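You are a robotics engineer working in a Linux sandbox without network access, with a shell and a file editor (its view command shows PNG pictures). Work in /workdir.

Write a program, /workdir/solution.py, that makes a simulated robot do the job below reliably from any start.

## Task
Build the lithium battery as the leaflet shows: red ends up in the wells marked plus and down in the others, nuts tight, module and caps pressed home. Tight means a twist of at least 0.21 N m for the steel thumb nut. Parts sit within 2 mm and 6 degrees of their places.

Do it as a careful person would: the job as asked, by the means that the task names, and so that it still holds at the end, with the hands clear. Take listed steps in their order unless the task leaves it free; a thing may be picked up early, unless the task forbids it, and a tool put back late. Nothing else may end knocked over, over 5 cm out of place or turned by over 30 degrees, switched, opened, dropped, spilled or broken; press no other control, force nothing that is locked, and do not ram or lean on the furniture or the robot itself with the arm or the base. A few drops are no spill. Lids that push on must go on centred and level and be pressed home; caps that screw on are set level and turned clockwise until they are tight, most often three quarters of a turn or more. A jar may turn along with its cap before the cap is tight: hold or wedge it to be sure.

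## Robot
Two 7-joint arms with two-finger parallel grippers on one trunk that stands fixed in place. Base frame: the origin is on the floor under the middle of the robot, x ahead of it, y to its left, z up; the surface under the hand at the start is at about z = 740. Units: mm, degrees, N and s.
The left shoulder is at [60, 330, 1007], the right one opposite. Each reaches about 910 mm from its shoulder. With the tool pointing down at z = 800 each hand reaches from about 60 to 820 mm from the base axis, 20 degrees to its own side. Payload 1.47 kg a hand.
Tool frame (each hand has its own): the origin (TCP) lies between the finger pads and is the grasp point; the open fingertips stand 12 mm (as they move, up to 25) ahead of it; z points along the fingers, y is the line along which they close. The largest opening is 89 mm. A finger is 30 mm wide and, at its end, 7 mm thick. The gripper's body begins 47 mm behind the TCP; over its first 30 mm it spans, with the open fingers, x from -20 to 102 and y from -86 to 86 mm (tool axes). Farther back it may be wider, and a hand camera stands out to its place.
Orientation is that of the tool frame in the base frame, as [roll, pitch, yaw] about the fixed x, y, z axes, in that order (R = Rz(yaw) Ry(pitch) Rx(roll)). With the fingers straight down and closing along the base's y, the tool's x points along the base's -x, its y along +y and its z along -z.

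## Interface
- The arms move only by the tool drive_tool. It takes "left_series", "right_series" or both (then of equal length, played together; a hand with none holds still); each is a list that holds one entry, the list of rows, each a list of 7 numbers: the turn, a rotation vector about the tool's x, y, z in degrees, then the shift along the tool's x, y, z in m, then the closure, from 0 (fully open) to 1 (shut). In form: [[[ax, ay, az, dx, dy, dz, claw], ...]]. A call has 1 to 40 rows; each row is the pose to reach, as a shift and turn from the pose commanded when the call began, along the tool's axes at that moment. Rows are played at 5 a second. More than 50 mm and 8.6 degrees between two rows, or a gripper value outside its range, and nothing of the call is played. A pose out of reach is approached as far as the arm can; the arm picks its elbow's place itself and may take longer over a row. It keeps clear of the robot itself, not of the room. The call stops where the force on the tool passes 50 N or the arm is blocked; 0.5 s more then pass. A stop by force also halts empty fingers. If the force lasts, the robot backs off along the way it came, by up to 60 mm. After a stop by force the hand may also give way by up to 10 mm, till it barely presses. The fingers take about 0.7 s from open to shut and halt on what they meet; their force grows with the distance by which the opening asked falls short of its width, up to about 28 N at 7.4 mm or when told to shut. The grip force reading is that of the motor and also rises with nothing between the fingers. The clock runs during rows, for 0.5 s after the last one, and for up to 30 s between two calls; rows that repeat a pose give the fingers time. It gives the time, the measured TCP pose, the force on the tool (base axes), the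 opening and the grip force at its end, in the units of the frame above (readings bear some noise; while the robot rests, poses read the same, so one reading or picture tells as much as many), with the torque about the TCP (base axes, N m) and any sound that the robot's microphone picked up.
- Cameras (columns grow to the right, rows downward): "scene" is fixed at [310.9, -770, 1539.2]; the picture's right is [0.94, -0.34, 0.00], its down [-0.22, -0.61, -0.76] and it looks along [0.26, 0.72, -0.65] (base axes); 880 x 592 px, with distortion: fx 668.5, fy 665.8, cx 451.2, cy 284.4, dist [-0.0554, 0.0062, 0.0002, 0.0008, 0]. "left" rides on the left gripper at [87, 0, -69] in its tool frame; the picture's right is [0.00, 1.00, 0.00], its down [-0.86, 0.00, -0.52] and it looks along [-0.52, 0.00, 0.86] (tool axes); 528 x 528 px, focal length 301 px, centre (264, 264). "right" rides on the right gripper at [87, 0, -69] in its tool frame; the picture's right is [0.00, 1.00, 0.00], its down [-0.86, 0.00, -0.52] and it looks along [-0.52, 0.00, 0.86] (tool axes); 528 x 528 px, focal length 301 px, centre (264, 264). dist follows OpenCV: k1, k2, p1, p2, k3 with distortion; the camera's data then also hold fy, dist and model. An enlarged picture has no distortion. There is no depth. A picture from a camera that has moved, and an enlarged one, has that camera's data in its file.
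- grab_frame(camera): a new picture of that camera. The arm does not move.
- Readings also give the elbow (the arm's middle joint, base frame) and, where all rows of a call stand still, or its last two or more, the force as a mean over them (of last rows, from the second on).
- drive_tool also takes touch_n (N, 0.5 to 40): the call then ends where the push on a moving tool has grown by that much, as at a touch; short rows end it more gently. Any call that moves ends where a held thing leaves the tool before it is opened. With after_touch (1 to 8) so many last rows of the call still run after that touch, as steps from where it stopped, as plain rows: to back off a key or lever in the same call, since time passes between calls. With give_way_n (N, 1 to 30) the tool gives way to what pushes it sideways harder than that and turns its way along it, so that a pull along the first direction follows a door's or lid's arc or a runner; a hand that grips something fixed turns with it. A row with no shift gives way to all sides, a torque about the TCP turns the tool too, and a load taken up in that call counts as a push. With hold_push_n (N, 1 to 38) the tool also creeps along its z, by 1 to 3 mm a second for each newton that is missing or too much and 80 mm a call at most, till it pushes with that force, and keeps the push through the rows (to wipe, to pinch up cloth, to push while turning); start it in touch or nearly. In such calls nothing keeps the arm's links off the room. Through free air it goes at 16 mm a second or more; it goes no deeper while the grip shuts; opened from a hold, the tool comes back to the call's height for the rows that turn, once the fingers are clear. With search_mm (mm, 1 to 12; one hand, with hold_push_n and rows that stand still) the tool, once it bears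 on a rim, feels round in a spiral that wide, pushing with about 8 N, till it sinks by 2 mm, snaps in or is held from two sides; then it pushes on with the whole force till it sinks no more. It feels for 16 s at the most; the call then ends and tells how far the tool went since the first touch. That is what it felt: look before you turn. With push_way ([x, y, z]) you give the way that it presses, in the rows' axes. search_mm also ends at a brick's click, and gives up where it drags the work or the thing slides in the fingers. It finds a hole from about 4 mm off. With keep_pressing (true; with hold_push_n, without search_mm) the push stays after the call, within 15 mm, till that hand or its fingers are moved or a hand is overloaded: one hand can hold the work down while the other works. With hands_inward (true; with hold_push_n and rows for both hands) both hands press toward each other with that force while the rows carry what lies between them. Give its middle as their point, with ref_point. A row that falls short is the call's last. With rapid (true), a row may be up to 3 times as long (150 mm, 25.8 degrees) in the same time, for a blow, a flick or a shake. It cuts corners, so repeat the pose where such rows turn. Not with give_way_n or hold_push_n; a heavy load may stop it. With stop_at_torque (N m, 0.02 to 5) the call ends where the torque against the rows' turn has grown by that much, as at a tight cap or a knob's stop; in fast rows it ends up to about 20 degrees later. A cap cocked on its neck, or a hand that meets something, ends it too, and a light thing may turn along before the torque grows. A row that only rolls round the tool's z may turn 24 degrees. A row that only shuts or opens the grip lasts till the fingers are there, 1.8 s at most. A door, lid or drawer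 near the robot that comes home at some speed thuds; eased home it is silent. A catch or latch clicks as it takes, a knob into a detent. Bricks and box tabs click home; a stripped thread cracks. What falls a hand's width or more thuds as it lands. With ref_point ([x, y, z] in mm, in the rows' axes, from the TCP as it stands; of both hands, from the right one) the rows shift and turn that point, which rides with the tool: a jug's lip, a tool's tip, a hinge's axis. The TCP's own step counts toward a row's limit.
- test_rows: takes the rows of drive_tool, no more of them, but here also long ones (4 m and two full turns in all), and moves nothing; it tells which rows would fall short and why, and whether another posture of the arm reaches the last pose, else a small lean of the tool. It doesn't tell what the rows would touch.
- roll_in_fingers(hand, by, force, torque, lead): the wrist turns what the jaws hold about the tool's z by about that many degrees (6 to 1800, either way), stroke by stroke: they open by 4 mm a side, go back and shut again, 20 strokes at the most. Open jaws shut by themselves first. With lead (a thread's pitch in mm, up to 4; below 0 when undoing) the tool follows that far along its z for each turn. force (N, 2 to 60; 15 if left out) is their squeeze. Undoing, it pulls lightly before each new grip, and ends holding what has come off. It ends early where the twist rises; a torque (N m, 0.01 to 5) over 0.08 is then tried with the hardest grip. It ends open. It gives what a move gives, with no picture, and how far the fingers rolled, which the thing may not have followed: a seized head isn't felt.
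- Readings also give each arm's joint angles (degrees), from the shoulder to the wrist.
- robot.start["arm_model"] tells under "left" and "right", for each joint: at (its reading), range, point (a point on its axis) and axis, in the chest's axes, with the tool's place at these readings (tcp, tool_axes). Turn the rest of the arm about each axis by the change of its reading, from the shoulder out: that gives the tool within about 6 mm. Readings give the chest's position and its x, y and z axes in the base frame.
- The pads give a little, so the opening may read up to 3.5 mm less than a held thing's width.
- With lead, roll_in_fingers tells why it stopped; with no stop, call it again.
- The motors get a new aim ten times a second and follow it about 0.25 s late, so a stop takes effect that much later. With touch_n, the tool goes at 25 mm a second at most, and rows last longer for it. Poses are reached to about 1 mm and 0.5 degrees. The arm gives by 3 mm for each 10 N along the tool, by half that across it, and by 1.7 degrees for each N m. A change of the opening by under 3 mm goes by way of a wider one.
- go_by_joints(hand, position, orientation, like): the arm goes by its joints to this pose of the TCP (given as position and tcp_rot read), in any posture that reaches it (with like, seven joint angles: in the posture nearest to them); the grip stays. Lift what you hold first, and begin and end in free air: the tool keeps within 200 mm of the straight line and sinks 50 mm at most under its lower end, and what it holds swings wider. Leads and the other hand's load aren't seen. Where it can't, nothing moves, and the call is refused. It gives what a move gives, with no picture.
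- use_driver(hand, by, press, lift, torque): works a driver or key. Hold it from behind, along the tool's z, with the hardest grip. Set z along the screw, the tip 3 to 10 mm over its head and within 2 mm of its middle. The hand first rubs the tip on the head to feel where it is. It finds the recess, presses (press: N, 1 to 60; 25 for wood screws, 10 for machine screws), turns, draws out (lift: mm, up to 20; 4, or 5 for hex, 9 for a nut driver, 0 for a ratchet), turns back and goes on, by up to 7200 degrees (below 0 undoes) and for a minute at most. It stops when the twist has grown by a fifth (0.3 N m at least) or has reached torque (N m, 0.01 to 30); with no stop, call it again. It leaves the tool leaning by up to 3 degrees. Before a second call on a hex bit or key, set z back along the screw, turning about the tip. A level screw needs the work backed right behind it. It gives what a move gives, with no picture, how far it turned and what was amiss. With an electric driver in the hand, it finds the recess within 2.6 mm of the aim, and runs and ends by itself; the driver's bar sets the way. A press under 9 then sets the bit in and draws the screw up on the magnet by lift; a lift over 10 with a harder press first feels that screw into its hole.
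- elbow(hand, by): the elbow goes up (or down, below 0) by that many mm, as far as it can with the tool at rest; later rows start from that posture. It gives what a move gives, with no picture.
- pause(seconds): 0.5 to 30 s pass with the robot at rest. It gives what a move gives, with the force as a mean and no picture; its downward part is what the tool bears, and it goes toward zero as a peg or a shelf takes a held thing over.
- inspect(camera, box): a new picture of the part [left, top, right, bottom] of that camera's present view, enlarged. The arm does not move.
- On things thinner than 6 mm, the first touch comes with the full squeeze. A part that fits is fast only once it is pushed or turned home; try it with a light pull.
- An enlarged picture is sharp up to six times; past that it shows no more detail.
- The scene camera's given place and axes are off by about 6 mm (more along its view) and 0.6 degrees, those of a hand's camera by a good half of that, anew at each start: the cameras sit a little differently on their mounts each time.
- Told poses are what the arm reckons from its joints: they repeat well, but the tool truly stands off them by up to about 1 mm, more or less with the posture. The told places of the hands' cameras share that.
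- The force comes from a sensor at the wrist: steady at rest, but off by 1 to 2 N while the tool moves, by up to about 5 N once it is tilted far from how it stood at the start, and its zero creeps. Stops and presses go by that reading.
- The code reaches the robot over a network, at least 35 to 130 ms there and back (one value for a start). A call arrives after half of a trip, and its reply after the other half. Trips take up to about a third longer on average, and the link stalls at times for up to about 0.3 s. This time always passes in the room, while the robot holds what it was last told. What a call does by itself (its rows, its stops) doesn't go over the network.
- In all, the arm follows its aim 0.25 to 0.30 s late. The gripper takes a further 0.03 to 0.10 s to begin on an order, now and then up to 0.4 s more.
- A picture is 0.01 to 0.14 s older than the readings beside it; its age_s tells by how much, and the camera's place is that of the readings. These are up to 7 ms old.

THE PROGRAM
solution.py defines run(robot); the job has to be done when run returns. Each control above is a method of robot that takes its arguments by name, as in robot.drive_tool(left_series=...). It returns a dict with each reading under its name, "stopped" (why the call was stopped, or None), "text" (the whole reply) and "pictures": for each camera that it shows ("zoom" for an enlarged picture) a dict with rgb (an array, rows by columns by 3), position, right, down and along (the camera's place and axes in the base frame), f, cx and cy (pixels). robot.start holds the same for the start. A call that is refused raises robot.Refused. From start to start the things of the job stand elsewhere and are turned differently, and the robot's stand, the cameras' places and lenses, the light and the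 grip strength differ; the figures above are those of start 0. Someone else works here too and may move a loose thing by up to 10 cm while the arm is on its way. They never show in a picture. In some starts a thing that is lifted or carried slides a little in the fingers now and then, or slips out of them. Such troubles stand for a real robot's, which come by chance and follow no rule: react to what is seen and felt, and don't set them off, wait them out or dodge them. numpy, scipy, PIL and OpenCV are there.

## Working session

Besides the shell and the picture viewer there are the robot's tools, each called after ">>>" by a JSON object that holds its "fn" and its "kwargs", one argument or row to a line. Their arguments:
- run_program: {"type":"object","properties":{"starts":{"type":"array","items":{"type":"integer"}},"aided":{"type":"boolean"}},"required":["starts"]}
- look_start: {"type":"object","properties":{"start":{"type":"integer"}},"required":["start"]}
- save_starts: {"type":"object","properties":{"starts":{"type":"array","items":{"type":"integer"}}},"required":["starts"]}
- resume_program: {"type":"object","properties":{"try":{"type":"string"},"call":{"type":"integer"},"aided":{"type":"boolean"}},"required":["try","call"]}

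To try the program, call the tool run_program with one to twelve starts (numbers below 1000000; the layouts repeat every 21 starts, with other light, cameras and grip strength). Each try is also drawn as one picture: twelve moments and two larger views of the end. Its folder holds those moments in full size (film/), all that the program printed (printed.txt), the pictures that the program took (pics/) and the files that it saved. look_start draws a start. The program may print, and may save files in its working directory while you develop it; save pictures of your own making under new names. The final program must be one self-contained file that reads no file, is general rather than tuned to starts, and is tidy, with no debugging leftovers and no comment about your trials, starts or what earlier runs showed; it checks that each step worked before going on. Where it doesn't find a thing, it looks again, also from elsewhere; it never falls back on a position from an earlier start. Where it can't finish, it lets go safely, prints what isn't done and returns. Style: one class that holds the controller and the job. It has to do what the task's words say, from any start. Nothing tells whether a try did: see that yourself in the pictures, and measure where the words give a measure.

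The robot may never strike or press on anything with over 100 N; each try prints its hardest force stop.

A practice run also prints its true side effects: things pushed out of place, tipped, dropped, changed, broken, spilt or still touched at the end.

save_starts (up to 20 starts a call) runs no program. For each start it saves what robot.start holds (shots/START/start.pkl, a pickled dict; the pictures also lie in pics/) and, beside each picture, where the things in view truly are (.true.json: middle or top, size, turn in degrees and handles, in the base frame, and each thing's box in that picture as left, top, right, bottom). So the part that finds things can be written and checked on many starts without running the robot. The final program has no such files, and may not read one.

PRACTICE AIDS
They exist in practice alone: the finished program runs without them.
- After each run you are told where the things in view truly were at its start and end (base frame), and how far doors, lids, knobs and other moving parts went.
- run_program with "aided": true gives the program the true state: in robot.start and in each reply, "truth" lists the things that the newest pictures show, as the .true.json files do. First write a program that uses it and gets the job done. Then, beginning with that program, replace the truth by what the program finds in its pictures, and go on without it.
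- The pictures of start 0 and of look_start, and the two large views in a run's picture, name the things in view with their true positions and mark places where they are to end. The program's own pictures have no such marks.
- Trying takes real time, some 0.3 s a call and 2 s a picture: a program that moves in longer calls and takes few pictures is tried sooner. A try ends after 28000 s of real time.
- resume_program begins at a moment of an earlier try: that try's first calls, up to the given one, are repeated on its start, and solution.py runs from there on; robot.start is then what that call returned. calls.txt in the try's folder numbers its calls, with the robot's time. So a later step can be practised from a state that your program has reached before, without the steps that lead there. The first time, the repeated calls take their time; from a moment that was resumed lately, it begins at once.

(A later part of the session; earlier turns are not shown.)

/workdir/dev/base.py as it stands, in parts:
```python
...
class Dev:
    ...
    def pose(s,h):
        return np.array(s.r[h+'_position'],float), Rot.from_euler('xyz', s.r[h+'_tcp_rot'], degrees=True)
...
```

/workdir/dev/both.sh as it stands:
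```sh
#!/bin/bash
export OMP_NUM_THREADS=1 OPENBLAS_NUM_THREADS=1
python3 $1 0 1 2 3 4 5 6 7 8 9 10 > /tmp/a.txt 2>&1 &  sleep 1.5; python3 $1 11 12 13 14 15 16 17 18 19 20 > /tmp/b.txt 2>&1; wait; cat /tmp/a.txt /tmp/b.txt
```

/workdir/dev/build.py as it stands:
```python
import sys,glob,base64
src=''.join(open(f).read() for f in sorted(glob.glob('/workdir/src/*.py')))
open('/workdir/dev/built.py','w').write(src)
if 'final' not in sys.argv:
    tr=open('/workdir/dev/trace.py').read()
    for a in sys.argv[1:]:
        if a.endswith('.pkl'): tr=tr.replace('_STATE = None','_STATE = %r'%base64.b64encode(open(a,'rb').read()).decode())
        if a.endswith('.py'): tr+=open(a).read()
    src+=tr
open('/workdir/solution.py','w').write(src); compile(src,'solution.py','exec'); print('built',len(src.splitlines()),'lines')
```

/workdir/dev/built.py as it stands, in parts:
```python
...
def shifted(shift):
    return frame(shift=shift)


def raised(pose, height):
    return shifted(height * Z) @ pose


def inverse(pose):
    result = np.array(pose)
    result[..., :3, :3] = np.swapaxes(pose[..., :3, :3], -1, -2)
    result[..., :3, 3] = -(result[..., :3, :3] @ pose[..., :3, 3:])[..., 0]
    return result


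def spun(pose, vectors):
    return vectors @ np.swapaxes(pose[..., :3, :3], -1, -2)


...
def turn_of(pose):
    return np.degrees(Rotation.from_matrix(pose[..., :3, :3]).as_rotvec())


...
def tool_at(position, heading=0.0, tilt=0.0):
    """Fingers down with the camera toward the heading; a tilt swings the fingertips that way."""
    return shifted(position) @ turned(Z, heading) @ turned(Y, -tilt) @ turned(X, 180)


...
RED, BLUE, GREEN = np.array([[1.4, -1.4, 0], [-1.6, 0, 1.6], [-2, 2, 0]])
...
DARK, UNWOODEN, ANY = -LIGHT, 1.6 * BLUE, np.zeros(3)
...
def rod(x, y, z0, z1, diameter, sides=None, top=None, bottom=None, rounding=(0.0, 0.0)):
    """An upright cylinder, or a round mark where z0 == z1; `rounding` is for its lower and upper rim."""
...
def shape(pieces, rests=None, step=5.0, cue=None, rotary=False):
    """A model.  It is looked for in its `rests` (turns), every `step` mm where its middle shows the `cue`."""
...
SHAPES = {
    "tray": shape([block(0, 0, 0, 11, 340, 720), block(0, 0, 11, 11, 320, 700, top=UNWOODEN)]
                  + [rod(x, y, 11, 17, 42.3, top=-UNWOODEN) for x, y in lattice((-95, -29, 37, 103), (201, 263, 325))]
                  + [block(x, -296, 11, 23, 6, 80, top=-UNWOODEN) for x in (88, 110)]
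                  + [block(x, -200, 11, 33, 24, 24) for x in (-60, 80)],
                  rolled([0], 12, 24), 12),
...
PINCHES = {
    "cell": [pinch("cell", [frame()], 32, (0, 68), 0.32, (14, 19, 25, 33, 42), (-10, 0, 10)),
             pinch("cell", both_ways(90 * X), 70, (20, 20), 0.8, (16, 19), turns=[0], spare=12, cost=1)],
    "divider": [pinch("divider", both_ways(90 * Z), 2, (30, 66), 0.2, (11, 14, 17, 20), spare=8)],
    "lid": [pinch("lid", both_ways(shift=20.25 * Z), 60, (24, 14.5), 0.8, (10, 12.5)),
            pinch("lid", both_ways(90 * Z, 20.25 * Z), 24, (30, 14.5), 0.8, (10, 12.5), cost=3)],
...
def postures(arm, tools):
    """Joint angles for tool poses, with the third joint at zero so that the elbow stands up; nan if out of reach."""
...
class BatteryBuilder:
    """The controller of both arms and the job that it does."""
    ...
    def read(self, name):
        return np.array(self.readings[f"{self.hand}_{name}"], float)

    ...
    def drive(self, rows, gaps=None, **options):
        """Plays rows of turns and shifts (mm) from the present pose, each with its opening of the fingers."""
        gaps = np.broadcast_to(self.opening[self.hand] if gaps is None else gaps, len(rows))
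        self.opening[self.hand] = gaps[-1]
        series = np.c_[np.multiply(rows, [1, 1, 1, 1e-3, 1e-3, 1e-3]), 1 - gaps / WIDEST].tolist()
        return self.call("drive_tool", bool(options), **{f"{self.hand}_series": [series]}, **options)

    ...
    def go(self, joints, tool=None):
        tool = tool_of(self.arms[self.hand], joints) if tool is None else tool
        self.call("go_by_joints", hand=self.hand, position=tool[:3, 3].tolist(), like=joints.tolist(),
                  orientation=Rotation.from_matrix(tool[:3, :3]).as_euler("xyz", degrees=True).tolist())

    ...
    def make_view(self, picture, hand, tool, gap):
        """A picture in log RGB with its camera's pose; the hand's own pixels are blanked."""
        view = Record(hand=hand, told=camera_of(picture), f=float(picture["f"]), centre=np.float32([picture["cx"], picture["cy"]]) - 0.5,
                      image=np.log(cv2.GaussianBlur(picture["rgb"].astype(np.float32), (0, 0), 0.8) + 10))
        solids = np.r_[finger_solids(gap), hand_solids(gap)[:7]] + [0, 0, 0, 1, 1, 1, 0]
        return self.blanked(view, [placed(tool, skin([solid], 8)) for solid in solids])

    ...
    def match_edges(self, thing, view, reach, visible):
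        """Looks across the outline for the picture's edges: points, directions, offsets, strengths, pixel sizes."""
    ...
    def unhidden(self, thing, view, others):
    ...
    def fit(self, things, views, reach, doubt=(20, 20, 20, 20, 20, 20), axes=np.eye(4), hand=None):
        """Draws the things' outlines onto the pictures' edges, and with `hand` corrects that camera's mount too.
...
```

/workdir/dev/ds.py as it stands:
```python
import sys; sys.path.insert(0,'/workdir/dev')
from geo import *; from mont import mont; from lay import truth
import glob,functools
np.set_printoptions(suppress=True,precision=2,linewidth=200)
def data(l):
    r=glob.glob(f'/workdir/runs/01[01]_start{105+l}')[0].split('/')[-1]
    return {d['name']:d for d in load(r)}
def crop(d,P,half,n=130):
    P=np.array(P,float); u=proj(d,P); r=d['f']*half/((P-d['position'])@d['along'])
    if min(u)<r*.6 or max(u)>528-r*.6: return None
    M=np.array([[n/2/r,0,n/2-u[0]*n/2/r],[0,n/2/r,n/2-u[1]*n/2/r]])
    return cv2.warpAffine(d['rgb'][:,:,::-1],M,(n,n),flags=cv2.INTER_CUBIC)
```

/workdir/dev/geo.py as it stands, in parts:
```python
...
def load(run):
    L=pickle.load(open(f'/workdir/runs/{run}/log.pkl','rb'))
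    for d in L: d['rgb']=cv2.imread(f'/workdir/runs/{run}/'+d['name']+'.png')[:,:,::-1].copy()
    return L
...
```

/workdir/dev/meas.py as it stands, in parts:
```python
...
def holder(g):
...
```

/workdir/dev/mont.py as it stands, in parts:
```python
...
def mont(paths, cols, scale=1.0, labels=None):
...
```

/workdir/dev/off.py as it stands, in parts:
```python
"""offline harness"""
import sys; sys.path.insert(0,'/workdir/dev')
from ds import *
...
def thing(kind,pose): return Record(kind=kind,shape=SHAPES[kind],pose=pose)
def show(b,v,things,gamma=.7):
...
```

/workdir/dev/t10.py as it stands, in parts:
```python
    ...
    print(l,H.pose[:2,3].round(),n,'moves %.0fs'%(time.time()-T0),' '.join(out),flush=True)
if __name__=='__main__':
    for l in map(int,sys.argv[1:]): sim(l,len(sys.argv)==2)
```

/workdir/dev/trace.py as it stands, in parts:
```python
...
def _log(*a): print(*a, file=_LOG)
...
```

View /workdir/runs/018_start16/film.png

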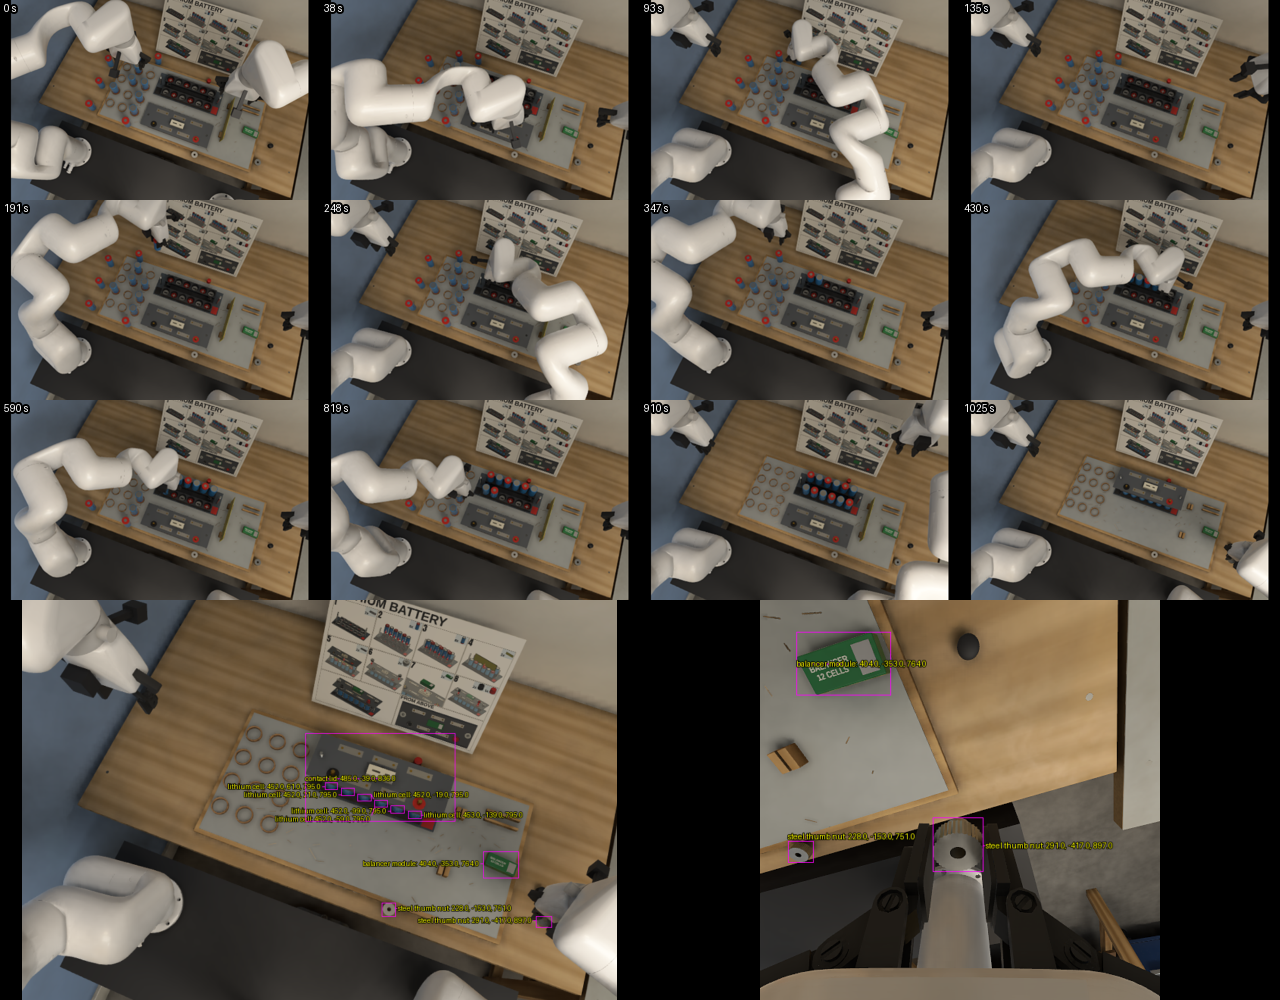

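```bash
cd /workdir; cat > dev/rv.py <<'E'
"""replay views of a traced run"""
import sys,os; sys.path.insert(0,'/workdir/dev')
os.environ.setdefault('OMP_NUM_THREADS','1'); os.environ.setdefault('OPENBLAS_NUM_THREADS','1')
from off import *
import io,zlib
def unpack(data):
    class U(pickle.Unpickler):
        def persistent_load(s,k): return SHAPES[k] if isinstance(k,str) else PINCHES[k[0]][k[1]]
    return U(io.BytesIO(zlib.decompress(data))).load()
class Run:
    def __init__(s,name):
        s.dir=glob.glob(f'/workdir/runs/{name}*')[0]; s.views={}; s.follows=[]; f=open(s.dir+'/fits.pkl','rb')
        while True:
            try: r=pickle.load(f)
            except Exception: break
            if r[0]=='view': s.views[r[1]]=r[2:]
            else: s.follows.append(r[1:])
        s.states=sorted(int(p.split('state')[-1][:-4]) for p in glob.glob(s.dir+'/state*.pkl'))
    def at(s,n):
        k=max([k for k in s.states if k<=n],default=s.states[0]); b=BatteryBuilder.__new__(BatteryBuilder)
        vars(b).update(unpack(open(f'{s.dir}/state{k}.pkl','rb').read())); b.shapes=dict(SHAPES,holder=b.holder.shape); return b
    def rgb(s,n): return cv2.imread(f'{s.dir}/v{n}.jpg')
    def view(s,b,n):
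        pic,hand,tool,gap=s.views[n]; v=b.make_view(dict(pic,rgb=s.rgb(n)[:,:,::-1]),hand,tool,gap); v.n=n; v.tool=tool; return v
    def fits(s,n,kind=None): return [f for f in s.follows if n in f[0] and kind in (None,f[1])]
    def overlay(s,n):
        b=s.at(n); last={}
        for f in s.fits(n): last[(f[1],*(f[2][:2,3]//12))]=f; b.mount=f[4]
        b.things=[Record(kind=f[1],shape=b.shapes[f[1]],pose=f[3]) for f in last.values()]
        im=show(b,s.view(b,n),b.things); cv2.putText(im,str(n),(4,20),0,.7,(255,255,255),2); return im
def sheet(ims,cols,size=None,name='a'):
    ims=[cv2.resize(i,(size,size),interpolation=cv2.INTER_AREA) if size else i for i in ims]; cv2.imwrite(f'/workdir/view/{name}.png',mont(ims,cols))
if __name__=='__main__':
    r=Run(sys.argv[1]); ns=[int(a) for a in sys.argv[2:] if a.isdigit()]
    sheet([r.rgb(n) if 'raw' in sys.argv else r.overlay(n) for n in ns],min(3,len(ns)),420 if len(ns)>2 else None)
E
python3 dev/rv.py 018 50 51 57 58 60 61; grep -n "==\|!!\|PLAN" runs/018_start16/trace.txt | cut -c1-170; grep "follow cell.*d\[" runs/018_start16/trace.txt | grep "9[0-9][0-9]\.[0-9]*\] v" | cut -c1-130
```

```text
33:== bring cell call 47 t54 done 0
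34:PLAN cell right final=True cost0.7 [596. 155. 775.]->[517.  61. 795.] lean 7/8 w32 grip[-2.3 -0.  25.2] 5.9s
77:!! RECOVER the cell does not go into its place
78:== recover call 82 t119 done 0
99:PLAN cell left final=True cost0.1 [596. 154. 778.]->[517.  61. 795.] lean 0/0 w32 grip[ 0.  -0.  25.5] 6.2s
138:!! RECOVER the cell does not go into its place
139:== recover call 149 t188 done 0
160:PLAN cell right final=True cost0.7 [596. 154. 778.]->[517.  62. 795.] lean 8/7 w32 grip[-2.3 -0.  25.2] 5.9s
201:!! RECOVER the cell does not go into its place
202:== recover call 215 t255 done 0
228:PLAN cell left final=True cost0.0 [597. 154. 779.]->[518.  61. 795.] lean 0/0 w32 grip[ 0.  -0.  25.5] 5.5s
254:== bring cell call 273 t314 done 1
255:PLAN cell left final=True cost3.1 [512. 226. 786.]->[518.  22. 795.] lean 0/0 w32 grip[-0.  -0.  25.5] 5.9s
273:== bring cell call 291 t339 done 2
274:PLAN cell left final=True cost3.1 [572. 243. 786.]->[517. -18. 795.] lean 0/0 w32 grip[ 0.  -0.  25.5] 4.8s
299:== bring cell call 313 t367 done 3
300:PLAN cell left final=True cost3.2 [445. 225. 786.]->[517. -58. 795.] lean 0/0 w32 grip[-0.  -0.  25.5] 4.1s
321:== bring cell call 331 t390 done 4
322:PLAN cell left final=True cost3.2 [503. 373. 775.]->[518. -98. 795.] lean 0/0 w32 grip[ 0.  -0.  25.5] 4.1s
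360:!! RECOVER the cell does not go into its place
361:== recover call 365 t430 done 4
380:PLAN cell left final=True cost4.0 [501. 370. 778.]->[518. -99. 795.] lean 0/0 w32 grip[ 0.  -0.  25.5] 3.5s
416:!! RECOVER the cell does not go into its place
417:== recover call 432 t492 done 4
436:PLAN cell left final=True cost4.0 [501. 371. 778.]->[518. -99. 795.] lean 0/0 w32 grip[ 0.  -0.  25.5] 3.6s
460:== bring cell call 487 t549 done 5
461:PLAN cell left final=True cost3.3 [446. 163. 786.]->[ 518. -138.  795.] lean 0/0 w32 grip[-0.  -0.  25.5] 3.0s
483:== bring cell call 505 t571 done 6
484:PLAN cell left final=True cost3.2 [379. 288. 786.]->[451.  62. 795.] lean 0/0 w32 grip[-0.  -0.  25.5] 2.7s
502:== bring cell call 523 t593 done 7
503:PLAN cell left final=True cost3.9 [382. 364. 775.]->[451.  22. 795.] lean 0/0 w32 grip[-10.   -0.   33.5] 2.3s
538:!! RECOVER the cell does not go into its place
539:== recover call 557 t629 done 7
558:PLAN cell left final=True cost4.6 [380. 364. 778.]->[451.  21. 795.] lean 0/0 w32 grip[-10.   -0.   33.5] 3.0s
594:!! RECOVER the cell does not go into its place
595:== recover call 624 t692 done 7
615:PLAN cell left final=True cost4.6 [378. 365. 778.]->[452.  21. 795.] lean 0/0 w32 grip[-10.   -0.   33.5] 3.1s
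653:!! RECOVER the cell does not go into its place
654:== recover call 691 t760 done 7
675:PLAN cell left final=True cost4.6 [374. 366. 778.]->[451.  21. 795.] lean 1/0 w32 grip[-10.   -0.   33.5] 2.8s
696:== bring cell call 742 t809 done 8
697:PLAN cell left final=True cost0.9 [380. 162. 786.]->[452. -18. 795.] lean 0/0 w32 grip[-10.   -0.   33.5] 2.5s
715:== bring cell call 760 t832 done 9
716:PLAN cell left final=True cost4.0 [252. 170. 786.]->[452. -58. 795.] lean 0/0 w32 grip[-10.   -0.   33.5] 1.8s
734:== bring cell call 778 t853 done 10
735:PLAN cell left final=True cost4.0 [314. 162. 786.]->[452. -98. 795.] lean 0/0 w32 grip[-10.   -0.   33.5] 1.4s
753:== bring cell call 796 t875 done 11
754:PLAN cell left final=True cost4.7 [267. 357. 775.]->[ 452. -138.  795.] lean 8/8 w32 grip[ 3.6 -0.  44.2] 0.6s
772:== bring divider call 814 t896 done 12
773:PLAN divider left final=True cost1.5 [ 421. -240.  784.]->[485. -38. 799.] lean 0/0 w2 grip[ 0.  -0.  37.4] 0.2s
775:!! RECOVER no free way leads to [ 421. -240.  955.]
776:== recover call 815 t898 done 12
786:PLAN divider right final=True cost0.9 [ 420. -239.  784.]->[485. -39. 799.] lean 0/0 w2 grip[ 0.  -0.  37.4] 0.2s
807:== bring lid call 861 t939 done 13
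808:PLAN lid right final=True cost0.6 [325. -39. 750.]->[486. -40. 822.] lean 0/0 w60 grip[ 0.   0.  35.8] 0.2s
827:!! RECOVER the holder is not where it was
828:== recover call 879 t957 done 13
844:PLAN lid left final=True cost0.8 [325. -39. 751.]->[485. -39. 822.] lean 0/0 w60 grip[ 0.   0.  35.8] 0.2s
864:== bring nut call 930 t1006 done 14
865:PLAN nut right final=True cost3.6 [ 291. -418.  751.]->[484.  99. 846.] lean 0/0 w27.2 grip[ 0.  -0.  29.8] 1.3s
870:PLAN nut right final=True cost2.9 [ 291. -417.  751.]->[484.  99. 846.] lean 0/0 w27.2 grip[ 0.  -0.  29.8] 1.2s
896:== end call 943 t1025 done 14
    follow cell False q0.64 n88 d[0. 0. 0.] r[0. 0. 0.] at [516.9  61.3 919.5] v[57, 58]
    follow cell True q0.86 n84 d[0.4 0.9 3.2] r[-1.2  0.4 -0. ] at [517.2  62.2 922.7] v[57, 58]
    follow cell True q0.89 n44 d[-0.  -0.1 -0. ] r[ 0.  -0.2  0. ] at [597.7 153.6 919.6] v[85]
    follow cell True q0.97 n89 d[ 0.5 -0.8 -0.1] r[1.  1.4 0. ] at [518.3  60.3 920.7] v[124, 125]
    follow cell True q0.96 n46 d[-0.5  0.3 -0. ] r[ 0.2  0.2 -0. ] at [595.6 154.4 920.4] v[152]
    follow cell True q0.87 n85 d[0.3 0.4 0. ] r[-1.1  0.2 -0. ] at [517.2  61.9 919.5] v[190, 191]
    follow cell True q0.92 n43 d[ 0.1 -0.  -0. ] r[ 0.7 -0.5  0. ] at [599.  153.6 919.7] v[218]
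    follow cell True q0.95 n90 d[ 1.  -1.2 -0.2] r[1.2 1.9 0. ] at [518.7  59.9 919.8] v[256, 257]
    follow cell True q0.78 n114 d[-0.1  0.2  0. ] r[-1.4  0.  -0. ] at [517.1  21.2 920.2] v[282, 283]
    follow cell True q0.71 n85 d[-0.5 -2.4  2.8] r[ 1.6 -0.4 -0. ] at [516.7 -20.6 922.7] v[300, 301]
    follow cell True q0.86 n113 d[-0.7  0.1 -0. ] r[-1.   0.2 -0. ] at [516.2 -58.3 919.7] v[322, 323]
    follow cell False q0.60 n91 d[0. 0. 0.] r[0. 0. 0.] at [518.4 -97.  920.2] v[340, 341]
    follow cell False q0.68 n91 d[0. 0. 0.] r[0. 0. 0.] at [518.4 -97.  920.2] v[340, 341]
    follow cell True q0.94 n44 d[-0.4  0.8 -0. ] r[-0.1  0.3  0. ] at [501.9 372.9 920.1] v[368]
    follow cell True q0.71 n92 d[-0.8 -1.6 -0.1] r[ 1.4 -0.4 -0. ] at [ 517.2 -101.8  919.7] v[407, 408]
    follow cell False q0.42 n47 d[0. 0. 0.] r[0. 0. 0.] at [502.3 371.5 919.9] v[435]
    follow cell False q0.43 n47 d[0. 0. 0.] r[0. 0. 0.] at [502.3 371.5 919.9] v[435]
    follow cell True q0.72 n91 d[-0.5 -1.4 -0.1] r[ 1.2 -0.2 -0. ] at [ 517.6 -101.6  919.5] v[474, 475]
    follow cell True q0.88 n112 d[-0.6 -0.4 -0.1] r[-0.9  0.3 -0. ] at [ 517.  -137.9  920.7] v[496, 497]
    follow cell True q0.86 n112 d[-0.5  0.3  0.1] r[-0.1 -1.1 -0. ] at [450.8  62.4 920.3] v[514, 515]
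    follow cell False q0.69 n99 d[0. 0. 0.] r[0. 0. 0.] at [451.4  21.1 919.7] v[532, 533]
    follow cell True q0.87 n98 d[-2.6 -2.6  3. ] r[ 1.2 -1.3 -0. ] at [448.8  18.5 922.7] v[532, 533]
    follow cell False q0.64 n49 d[0. 0. 0.] r[0. 0. 0.] at [382.3 364.3 920.6] v[560]
    follow cell False q0.67 n50 d[0. 0. 0.] r[0. 0. 0.] at [382.3 364.3 920.6] v[560]
    follow cell False q0.36 n51 d[0. 0. 0.] r[0. 0. 0.] at [380.  366.1 920.2] v[627]
    follow cell False q0.36 n52 d[0. 0. 0.] r[0. 0. 0.] at [380.  366.1 920.2] v[627]
    follow cell True q0.85 n99 d[-2.2 -1.9 -0.1] r[ 1.  -0.7 -0. ] at [449.2  19.  920.1] v[666, 667]
    follow cell True q0.87 n99 d[-2.  -2.4 -0.2] r[ 0.8 -0.8 -0. ] at [449.3  18.2 920.6] v[733, 734]
    follow cell True q0.83 n126 d[-0.6 -0.3 -0. ] r[-0.4  0.3  0. ] at [451.3 -18.4 919.9] v[751, 752]
    follow cell True q0.76 n99 d[-0.8 -0.3  0.1] r[ 0.6 -0.5 -0. ] at [451.1 -58.3 920.5] v[769, 770]
    follow cell True q0.83 n127 d[-0.8 -0.5  0.1] r[-0.9  0.5  0. ] at [451.6 -98.1 919.5] v[787, 788]
    follow cell True q0.76 n111 d[-0.9  0.1  0.1] r[0.4 0.3 0. ] at [ 451.  -137.9  920.5] v[805, 806]
```

View /workdir/view/a.png

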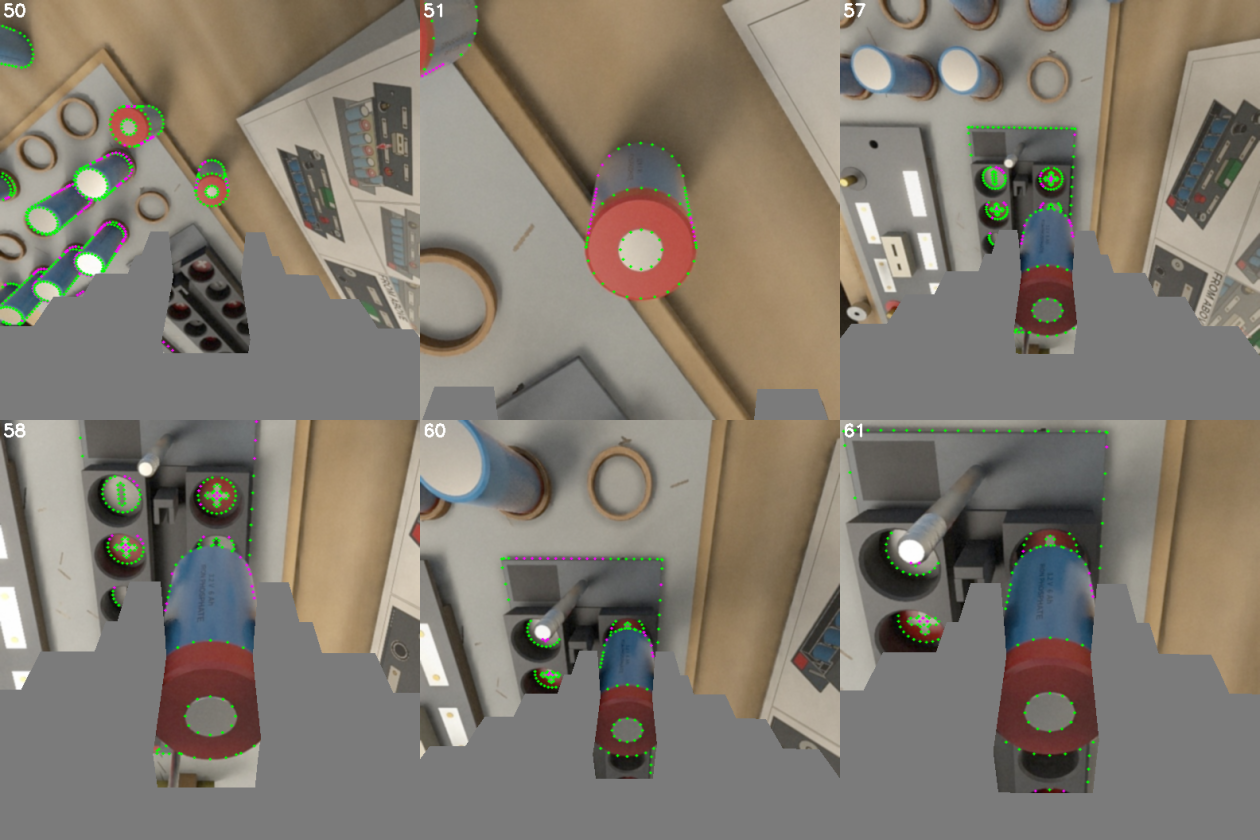

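```bash
cd /workdir; cat > dev/u1.py <<'E'
from rv import *
r=Run('018')
for n in (58,125,191,257,283,301,323,341,408,497,515,533,667,752,770,788,806):
    b=r.at(n); f=r.fits(n,'cell')[0]; b.mount=f[4]; v=r.view(b,n); T=v.tool
    t=thing('cell',f[2]); b.things=[t]
    a=inverse(T)@t.pose
    out=[]
    for doubt in ((9,.5,.1,.5,9,.5),(9,9,9,9,9,.5)):
        t.pose=f[2]; b.fit([t],[v],5,doubt,T); c=inverse(T)@t.pose
        out.append(f"{(c-a)[:3,3]} {turn_of(c@inverse(a))[:2]} q{t.quality:.2f}")
    print(n,v.hand[0],'up' if t.pose[2,2]>0 else 'dn',a[:3,3],*out)
ims=[]
for n in (58,125,283,533):
    b=r.at(n); f=r.fits(n,'cell')[0]; b.mount=f[4]; v=r.view(b,n); t=thing('cell',f[2]); b.things=[t]; ims.append(show(b,v,[t]))
sheet(ims,2)
E
python3 dev/u1.py
```

```text
58 r up [-2.89  0.   25.82] [-1.16  0.1  -0.  ] [0.09 0.07] q0.57 [ 1.28  0.48 -3.12] [ 0.52 -1.06] q0.82
125 l up [ 0.75  0.   25.35] [1.03 0.33 0.  ] [ 0.18 -1.74] q0.91 [0.91 0.46 0.32] [ 0.19 -1.34] q0.91
191 r up [-2.28  0.   24.45] [ 0.26  0.34 -0.  ] [ 0.09 -1.17] q0.82 [ 0.38  0.63 -0.16] [-0.07 -1.25] q0.81
257 l up [ 0.08  0.   25.8 ] [1.81 0.33 0.01] [ 0.17 -2.19] q0.90 [-0.01  0.58  1.38] [ 0.22 -2.24] q0.92
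283 l dn [ 0.14  0.   25.26] [-0.39 -0.05 -0.01] [0.01 1.49] q0.83 [-0.03 -0.07 -0.32] [0.03 1.28] q0.83
301 l up [-0.16  0.   24.95] [-3.13  0.33 -0.  ] [ 0.06 -4.3 ] q0.59 [ 2.56  1.43 -2.81] [-0.88 -1.33] q0.75
323 l dn [ 0.83  0.   26.26] [-0.12  0.57 -0.  ] [-0.08  1.14] q0.81 [-0.65  1.15  0.35] [0.38 1.28] q0.84
341 l up [ 0.17  0.   25.06] [-1.65  0.22 -0.  ] [ 0.09 -2.97] q0.41 [ 1.18  1.83 -1.79] [-0.67 -2.14] q0.76
408 l up [-0.28  0.   25.23] [1.6  0.44 0.  ] [ 0.11 -1.55] q0.57 [1.37 1.54 0.27] [-0.28 -1.35] q0.77
497 l dn [ 0.07  0.   25.86] [0.42 0.47 0.  ] [-0.2   0.95] q0.79 [-0.27  0.89  0.57] [0.08 1.37] q0.83
515 l dn [-0.52  0.   25.74] [-0.59 -0.29 -0.01] [-0.03  1.17] q0.82 [-0.31 -0.47 -0.28] [-0.2   0.92] q0.83
533 l up [-9.3   0.   33.42] [ 0.82  0.61 -0.  ] [-0.08 -0.13] q0.57 [ 2.11  1.37 -2.42] [ 0.33 -2.46] q0.87
667 l up [-10.04   0.    33.86] [2.68 0.82 0.  ] [ 0.17 -1.41] q0.85 [2.56 1.23 0.24] [ 0.01 -1.14] q0.87
752 l dn [-10.63  -0.    33.11] [0.48 0.39 0.  ] [-0.04  0.73] q0.83 [-0.21  0.99  0.72] [1.14 1.3 ] q0.84
770 l up [-10.45  -0.    33.45] [ 0.76  0.29 -0.  ] [ 0.04 -0.93] q0.64 [ 2.96  0.69 -2.41] [ 0.71 -2.16] q0.86
788 l dn [-10.39   0.    33.93] [ 0.58  0.31 -0.01] [-0.05  1.44] q0.83 [0.53 0.84 0.06] [1.27 1.51] q0.86
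806 l up [ 3.58  0.   44.28] [-0.44  0.6  -0.01] [-0.2  -0.33] q0.68 [ 1.76  1.03 -3.07] [-0.15 -1.91] q0.86
```

View /workdir/view/a.png

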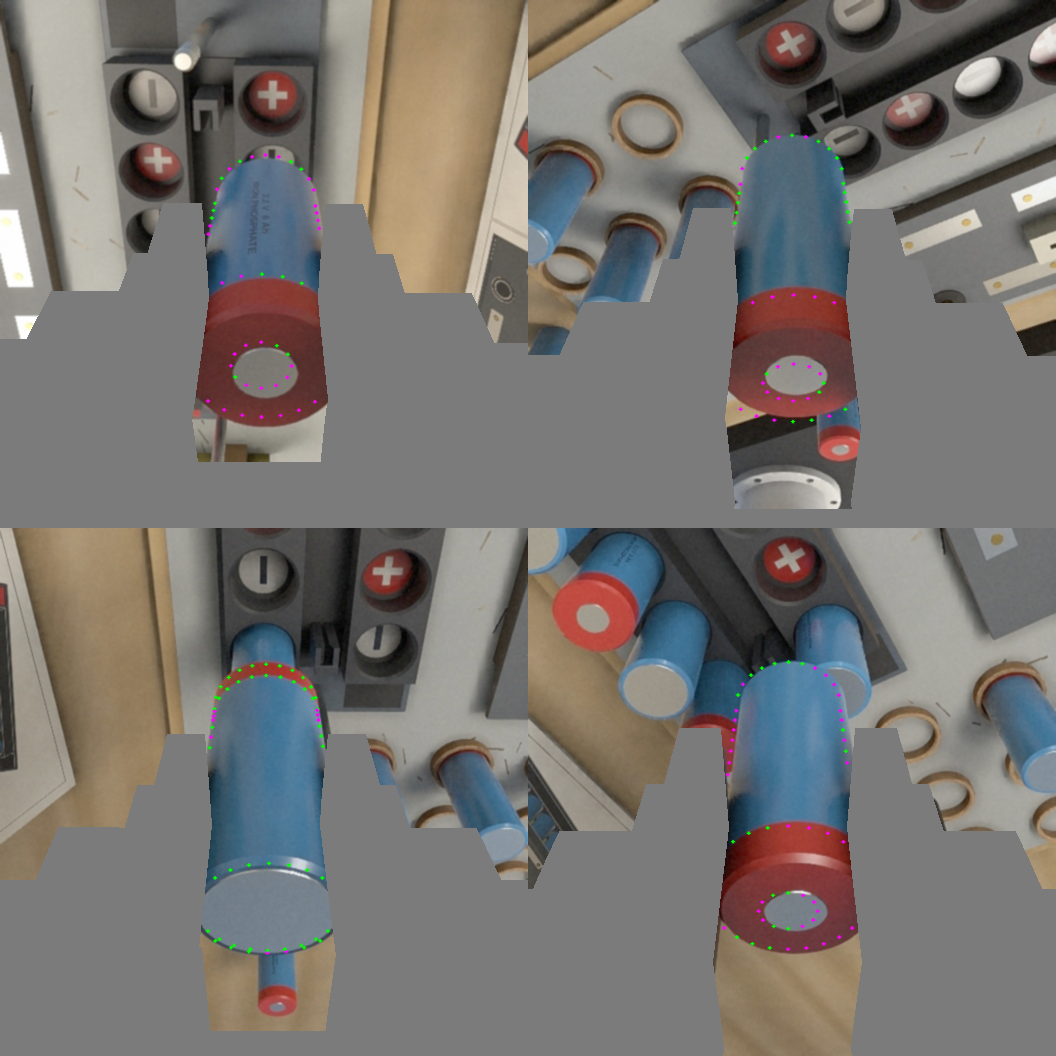

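```bash
cd /workdir; cat > dev/u2.py <<'E'
from rv import *
from scipy.optimize import minimize
r=Run('018'); C=[]
for n in (58,125,191,257,283,301,323,341,408,497,515,533,667,752,770,788,806):
    b=r.at(n); f=r.fits(n,'cell')[0]; b.mount=f[4]; v=r.view(b,n); P=f[2]
    if n in (125,191,257,408,667): P=raised(P,-3.3)
    C.append((b,v,P))
def model(p):
    z1,z2,z3,db,d,rr,rb,z0,dd=p
    return shape([rod(0,0,z0,z1,d,BLUE,rounding=(rb,0)),rod(0,0,z1,z2,d,RED,rounding=(0,rr)),rod(0,0,z2,z3,db,top=-RED),rod(0,0,z0,z0,dd,bottom=ANY)],rotary=True)
def cost(p,verbose=False):
    m=model(p); tot=0
    for b,v,P in C:
        t=Record(kind='cell',shape=m,pose=P); b.things=[t]; b.fit([t],[v],4,(9,2,.3,.1,.2,.1),v.tool)
        _,_,off,st,px=b.match_edges(t,v,1.5,b.unhidden(t,v,[])); tot+=(st*np.minimum(off**2,1)).sum()/st.sum()
        if verbose: print(v.n,(inverse(v.tool)@t.pose-inverse(v.tool)@P)[:3,3],round(t.quality,2))
    return tot/len(C)
p=np.array([27,34,35,12,32,1,1,-35,28.5]); c=cost(p); print(c)
for step in (1,1,.5,.5,.25):
    for i in range(9):
        for s in (step,-step):
            while True:
                q=p.copy(); q[i]+=s; k=cost(q) if q[2]>q[1] and min(q[5:7])>=0 else 9
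                if k<c-1e-4: p,c=q,k
                else: break
    print(p,c,flush=True)
cost(p,True)
E
timeout 560 python3 dev/u2.py
```

```text
0.2319010740425252
[ 28.   34.   35.   13.   32.    0.    0.  -35.   28.5] 0.1438417576820285
[ 29.   34.   35.   13.   32.    0.    1.  -35.   27.5] 0.13907945228902782
[ 28.5  34.5  35.   13.   32.    0.    1.  -35.   28. ] 0.12440801972216109
[ 29.   34.5  35.   13.   32.    0.    1.  -35.   28. ] 0.12117111324626546
[ 29.   34.5  35.   13.   32.    0.    1.  -35.   28. ] 0.12117111324626546
58 [-1.94  0.69 -0.03] 0.65
125 [-2.58  0.4  -0.02] 0.79
191 [-2.64  0.44 -0.05] 0.62
257 [-1.58  0.56  0.02] 0.81
283 [-1.1   0.06 -0.03] 0.73
301 [-0.87  1.12 -0.01] 0.61
323 [-0.59  1.12  0.05] 0.86
341 [-0.4   1.35  0.05] 0.56
408 [-2.3   1.32 -0.01] 0.68
497 [0.07 0.84 0.07] 0.82
515 [-1.3  -0.44  0.03] 0.72
533 [-0.32  1.54  0.08] 0.74
667 [-1.22  1.28  0.05] 0.78
752 [-0.07  0.39  0.01] 0.84
770 [0.64 1.03 0.01] 0.68
788 [ 0.2   0.51 -0.01] 0.81
806 [-0.71  1.12 -0.06] 0.75
```

```bash
cd /workdir; cat > dev/u3.py <<'E'
from rv import *
r=Run('018'); ims=[]
def model(p):
    z1,z2,z3,db,d,rr,rb,z0,dd=p
    return shape([rod(0,0,z0,z1,d,BLUE,rounding=(rb,0)),rod(0,0,z1,z2,d,RED,rounding=(0,rr)),rod(0,0,z2,z3,db,top=-RED),rod(0,0,z0,z0,dd,bottom=ANY)],rotary=True)
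for n,box in ((533,(170,260,370,460)),(283,(170,270,370,470)),(283,(170,100,370,300)),(533,(170,90,370,290))):
    im=r.rgb(n)[box[1]:box[3],box[0]:box[2]]; ims.append(cv2.resize((255*(im/255.)**.7).astype('B'),(500,500),interpolation=cv2.INTER_CUBIC))
sheet(ims,2)
E
python3 dev/u3.py; grep -A22 "call 273 t314\|call 291 t339" runs/018_start16/trace.txt | cut -c1-150 | grep -v "q1.00"
```

```text
== bring cell call 273 t314 done 1
PLAN cell left final=True cost3.1 [512. 226. 786.]->[518.  22. 795.] lean 0/0 w32 grip[-0.  -0.  25.5] 5.9s
  #274 t323 l go_by [511.9 223.9 945.6] g42.0 F[-0.2  0.1 -0.1] Mz0.00   
    follow cell True q0.85 n156 d[ 0.2 -0.6 -0. ] r[-0. -0.  0.] at [511.8 224.9 786. ] v[275, 276]
  #277 t325 l drive3 [511.2 226.2 855.2] g42.0 F[-0.3  0.1 -0.3] Mz0.00   
  #278 t328 l drive11 [512.  225.  810.9] g42.0 F[-0.1  0.2 -0.2] Mz0.00 {'touch_n': 4}  
  #279 t329 l drive1 [511.7 224.8 811.3] g31.9 F[ 0.3 -0.4  0.3] Mz0.00   
  #280 t331 l drive4 [511.4 224.9 944.8] g31.9 F[-0.4  0.2 -1.6] Mz0.01   
  #281 t333 l go_by [517.1  21.3 945.4] g31.9 F[-0.3  0.  -1.6] Mz0.00   
    follow cell True q0.78 n114 d[-0.1  0.2  0. ] r[-1.4  0.  -0. ] at [517.1  21.2 920.2] v[282, 283]
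    follow holder True q0.87 n556 d[-0.1  0.5 -0. ] r[-0.  -0.  -0.1] at [484.6 -37.9 751. ] v[282, 283]
  #284 t334 l drive3 [518.   22.3 851.7] g31.9 F[-0.3  0.  -1.6] Mz0.00   
    follow cell True q0.73 n114 d[-0.8 -1.1 -0.2] r[0.4 0.3 0. ] at [517.2  21.8 826.3] v[285, 286]
    follow holder True q0.91 n413 d[-0.3 -0.3 -0.1] r[-0.1 -0.   0.1] at [484.3 -38.1 750.9] v[285, 286]
  #287 t337 l drive9 [518.3  22.7 820.6] g31.9 F[-0.2  0.6  1.6] Mz0.00 {'touch_n': 4}  
  #288 t338 l drive1 [517.7  22.7 818.8] g42.4 F[-0.1  0.1 -0.2] Mz0.00   
  #289 t339 l drive3 [517.2  22.7 908.4] g42.4 F[-0.6  0.1 -0.4] Mz0.00   
    follow holder True q0.85 n606 d[0.2 0.1 0. ] r[-0.  -0.   0.1] at [484.5 -38.  751. ] v[290, 291]
    follow cell True q0.62 n166 d[-0.5  1.4  0. ] r[ 0.6  0.8 -0. ] at [516.8  23.5 795. ] v[290, 291]
== bring cell call 291 t339 done 2
PLAN cell left final=True cost3.1 [572. 243. 786.]->[517. -18. 795.] lean 0/0 w32 grip[ 0.  -0.  25.5] 4.8s
  #292 t347 l go_by [571.5 243.  946.2] g42.4 F[-0.1  0.2 -0.1] Mz0.00   
    follow cell True q0.75 n42 d[-0.1 -1.1  0. ] r[-0.  0. -0.] at [313.7 161.8 786.1] v[293, 294]
    follow cell True q0.69 n158 d[0.4 0.  0. ] r[-0. -0. -0.] at [572.2 243.2 786.1] v[293, 294]
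    follow nut True q0.93 n29 d[-0.9  0.9 -0. ] r[-0.  0.  0.] at [ 227.6 -152.4  751. ] v[293, 294]
  #295 t349 l drive3 [572.5 243.1 853.8] g42.4 F[-0.1  0.   0. ] Mz0.00   
  #296 t351 l drive10 [572.4 243.2 810.9] g42.4 F[-0.3  0.1 -0.3] Mz0.01 {'touch_n': 4}  
  #297 t353 l drive1 [572.4 243.  811. ] g31.6 F[-0.1 -0.1  0. ] Mz0.01   
  #298 t354 l drive4 [571.4 244.1 944.4] g31.6 F[-0.4  0.3 -2.1] Mz0.01   
  #299 t356 l go_by [517.2 -18.4 944.9] g31.6 F[-0.6  0.3 -1.6] Mz0.00   
    follow cell False q0.54 n88 d[0. 0. 0.] r[0. 0. 0.] at [517.2 -18.2 920. ] v[300, 301]
    follow cell True q0.71 n85 d[-0.5 -2.4  2.8] r[ 1.6 -0.4 -0. ] at [516.7 -20.6 922.7] v[300, 301]
    follow holder True q0.84 n634 d[-0.  -0.2 -0. ] r[-0.  -0.  -0.1] at [484.5 -38.2 751. ] v[300, 301]
  #302 t358 l drive3 [518.4 -15.3 849.7] g31.6 F[-0.3  0.3 -1.4] Mz0.00   
    follow cell True q0.75 n89 d[-0.4  0.2 -0. ] r[ 0.4  0.2 -0. ] at [517.3 -18.  827.6] v[303, 304]
    follow holder True q0.87 n532 d[-0.1  0.2 -0. ] r[ 0. -0.  0.] at [484.4 -38.  751. ] v[303, 304]
  #305 t361 l drive9 [519.2 -15.6 820.2] g31.6 F[ 0.1 -0.1 -0.3] Mz0.00 {'touch_n': 4} STOP 
  #306 t362 l drive1 [517.  -13.9 848.5] g31.6 F[-0.1  0.2 -1.4] Mz0.00   
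    follow cell True q0.76 n85 d[0.4 0.6 0.1] r[-0.6  0.2  0. ] at [516.4 -16.1 826.5] v[307, 308]
    follow holder True q0.85 n524 d[0.3 0.  0. ] r[ 0.  -0.   0.1] at [484.7 -37.9 751. ] v[307, 308]
  #309 t364 l drive9 [518.7 -16.6 820.1] g31.6 F[-0.7  0.4 -0.2] Mz0.00 {'touch_n': 4} STOP 
  #310 t365 l drive1 [518.7 -16.6 820.1] g42.0 F[-0.4  0.1 -0.1] Mz0.00   
```

View /workdir/view/a.png

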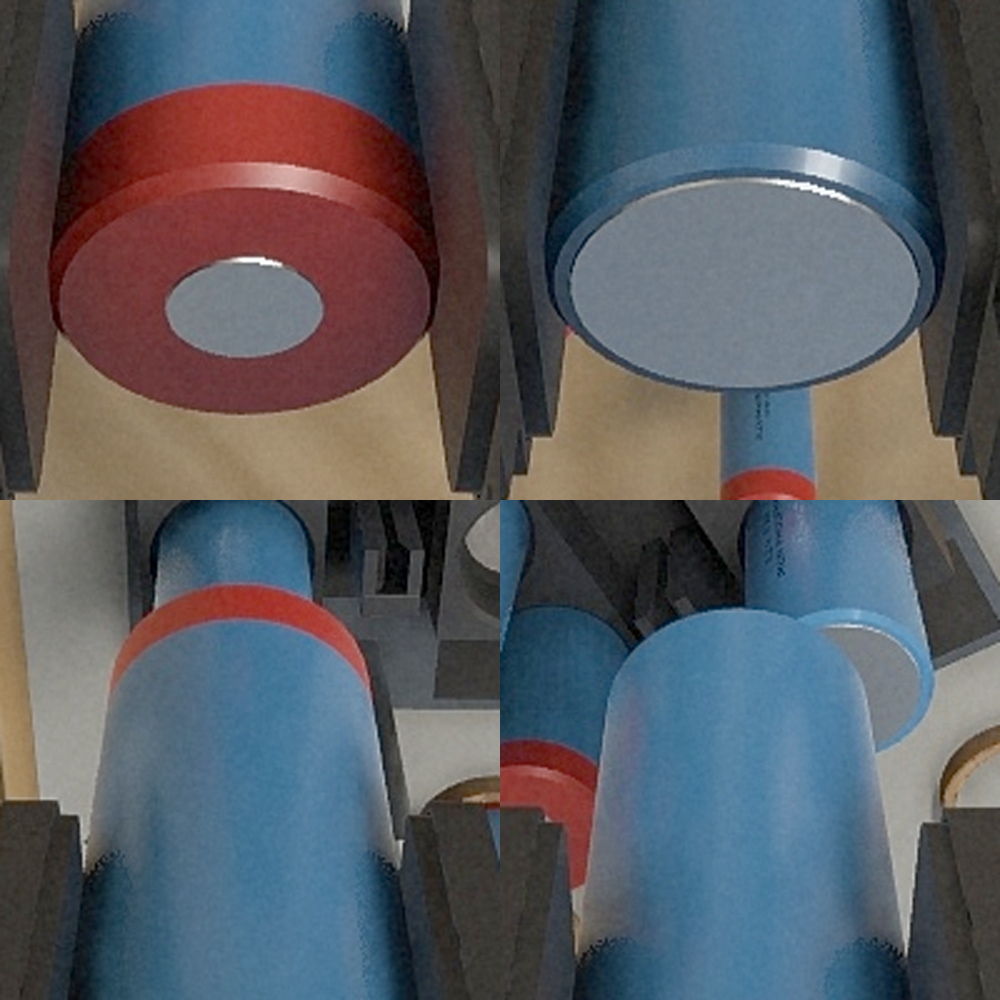

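```bash
cd /workdir; cat > dev/y1.py <<'E'
def _probe(self):
    self.hand = "right"
    self.go(postures(self.arms["right"], tool_at((450, -200, 1190), 0, 10)))
    self.hand = "left"
    self.go(self.read("joint angles") + (20, 0, 0, 0, 0, 0, 30))
    self.go(postures(self.arms["left"], tool_at((520, 200, 1100))))
    self.go(self.arms["left"].rest)
    self.hand = "right"
    T = tool_at((518, 60, 1000), 90, 0)
    def rel(d, n, dwell=0, **k):
        nonlocal C
        rows = np.c_[np.zeros((n, 3)), np.outer(np.arange(1, n + 1) / n, spun(inverse(C), np.array(d, float)))]
        self.drive([*rows] + [rows[-1]] * dwell, **k); C = shifted(d) @ C
        _log('MOVE', d, n, dwell, k, 'err', (self.tool() - C)[:3, 3], turn_of(self.tool() @ inverse(C)), self.read('joint angles'))
    self.go(postures(self.arms["right"], T), T); C = T
    _log('MOVE go', (self.tool() - C)[:3, 3])
    for a in (([0,0,0],1),([0,0,-90],3),([0,0,0],1),([0,0,0],1),([0,0,0],5),([0,0,-30],7),([0,0,0],2),([0,0,30],1),([0,0,0],1),([0,0,0],5),([0,0,-30],7),([0,0,30],7),([0,0,-30],1,3),
              ([1,0,0],1),([1,0,0],1),([1,0,0],1),([-1,0,0],1),([-1,0,0],1),([-1,0,0],1),([0,1,0],1),([0,1,0],1),([0,1,0],1),([0,-1,0],1),([0,-1,0],1),([0,-1,0],1),([0,0,120],3),([0,0,0],3),([0,0,-90],9)):
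        rel(*a)
    rel([0,0,-30],7,touch_n=4); rel([0,0,0],2); rel([0,0,30],1); rel([0,0,-30],7,touch_n=4); rel([0,0,0],2)
BatteryBuilder.build = _probe
E
python3 dev/build.py dev/y1.py
```

```text
built 1400 lines
```

>>> {"fn": "run_program", "kwargs": {
  "starts": [16]
}}

```text
start 16: the program ran to its end; ended at 52 s after 38 calls; force stops 0; side effects: none; picture: runs/019_start16/film.png
truly, at the start (base frame, mm): lithium cell middle [573.0, 242.0, 786.0], turned 34.0 degrees; lithium cell middle [269.0, 356.0, 775.0], turned -7.0 degrees; lithium cell middle [315.0, 162.0, 786.0], turned 25.0 degrees; lithium cell middle [381.0, 286.0, 786.0], turned -166.0 degrees; lithium cell middle [384.0, 363.0, 775.0], turned -127.0 degrees; lithium cell middle [381.0, 162.0, 786.0], turned 51.0 degrees; lithium cell middle [504.0, 371.0, 775.0], turned 6.0 degrees; lithium cell middle [447.0, 224.0, 786.0], turned 44.0 degrees; lithium cell middle [447.0, 162.0, 786.0], turned -51.0 degrees; lithium cell middle [596.0, 154.0, 775.0], turned 152.0 degrees; lithium cell middle [513.0, 224.0, 786.0], turned -3.0 degrees; lithium cell middle [253.0, 170.0, 786.0], turned 5.0 degrees; cell divider middle [420.0, -239.0, 784.0], turned 0.0 degrees; contact lid middle [325.0, -39.0, 765.0], turned -90.0 degrees; steel thumb nut middle [228.0, -153.0, 751.0], turned 117.0 degrees; steel thumb nut middle [291.0, -417.0, 751.0], turned 51.0 degrees
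truly, at the end (base frame, mm): lithium cell middle [573.0, 242.0, 786.0], turned 34.0 degrees; lithium cell middle [269.0, 356.0, 775.0], turned -7.0 degrees; lithium cell middle [315.0, 162.0, 786.0], turned 25.0 degrees; lithium cell middle [381.0, 286.0, 786.0], turned -166.0 degrees; lithium cell middle [384.0, 363.0, 775.0], turned -127.0 degrees; lithium cell middle [381.0, 162.0, 786.0], turned 51.0 degrees; lithium cell middle [504.0, 371.0, 775.0], turned 6.0 degrees; lithium cell middle [447.0, 224.0, 786.0], turned 44.0 degrees; lithium cell middle [447.0, 162.0, 786.0], turned -51.0 degrees; lithium cell middle [596.0, 154.0, 775.0], turned 152.0 degrees; lithium cell middle [513.0, 224.0, 786.0], turned -3.0 degrees; lithium cell middle [253.0, 170.0, 786.0], turned 5.0 degrees; cell divider middle [420.0, -239.0, 784.0], turned 0.0 degrees; contact lid middle [325.0, -39.0, 765.0], turned -90.0 degrees; steel thumb nut middle [228.0, -153.0, 751.0], turned 117.0 degrees; steel thumb nut middle [291.0, -417.0, 751.0], turned 51.0 degrees
```

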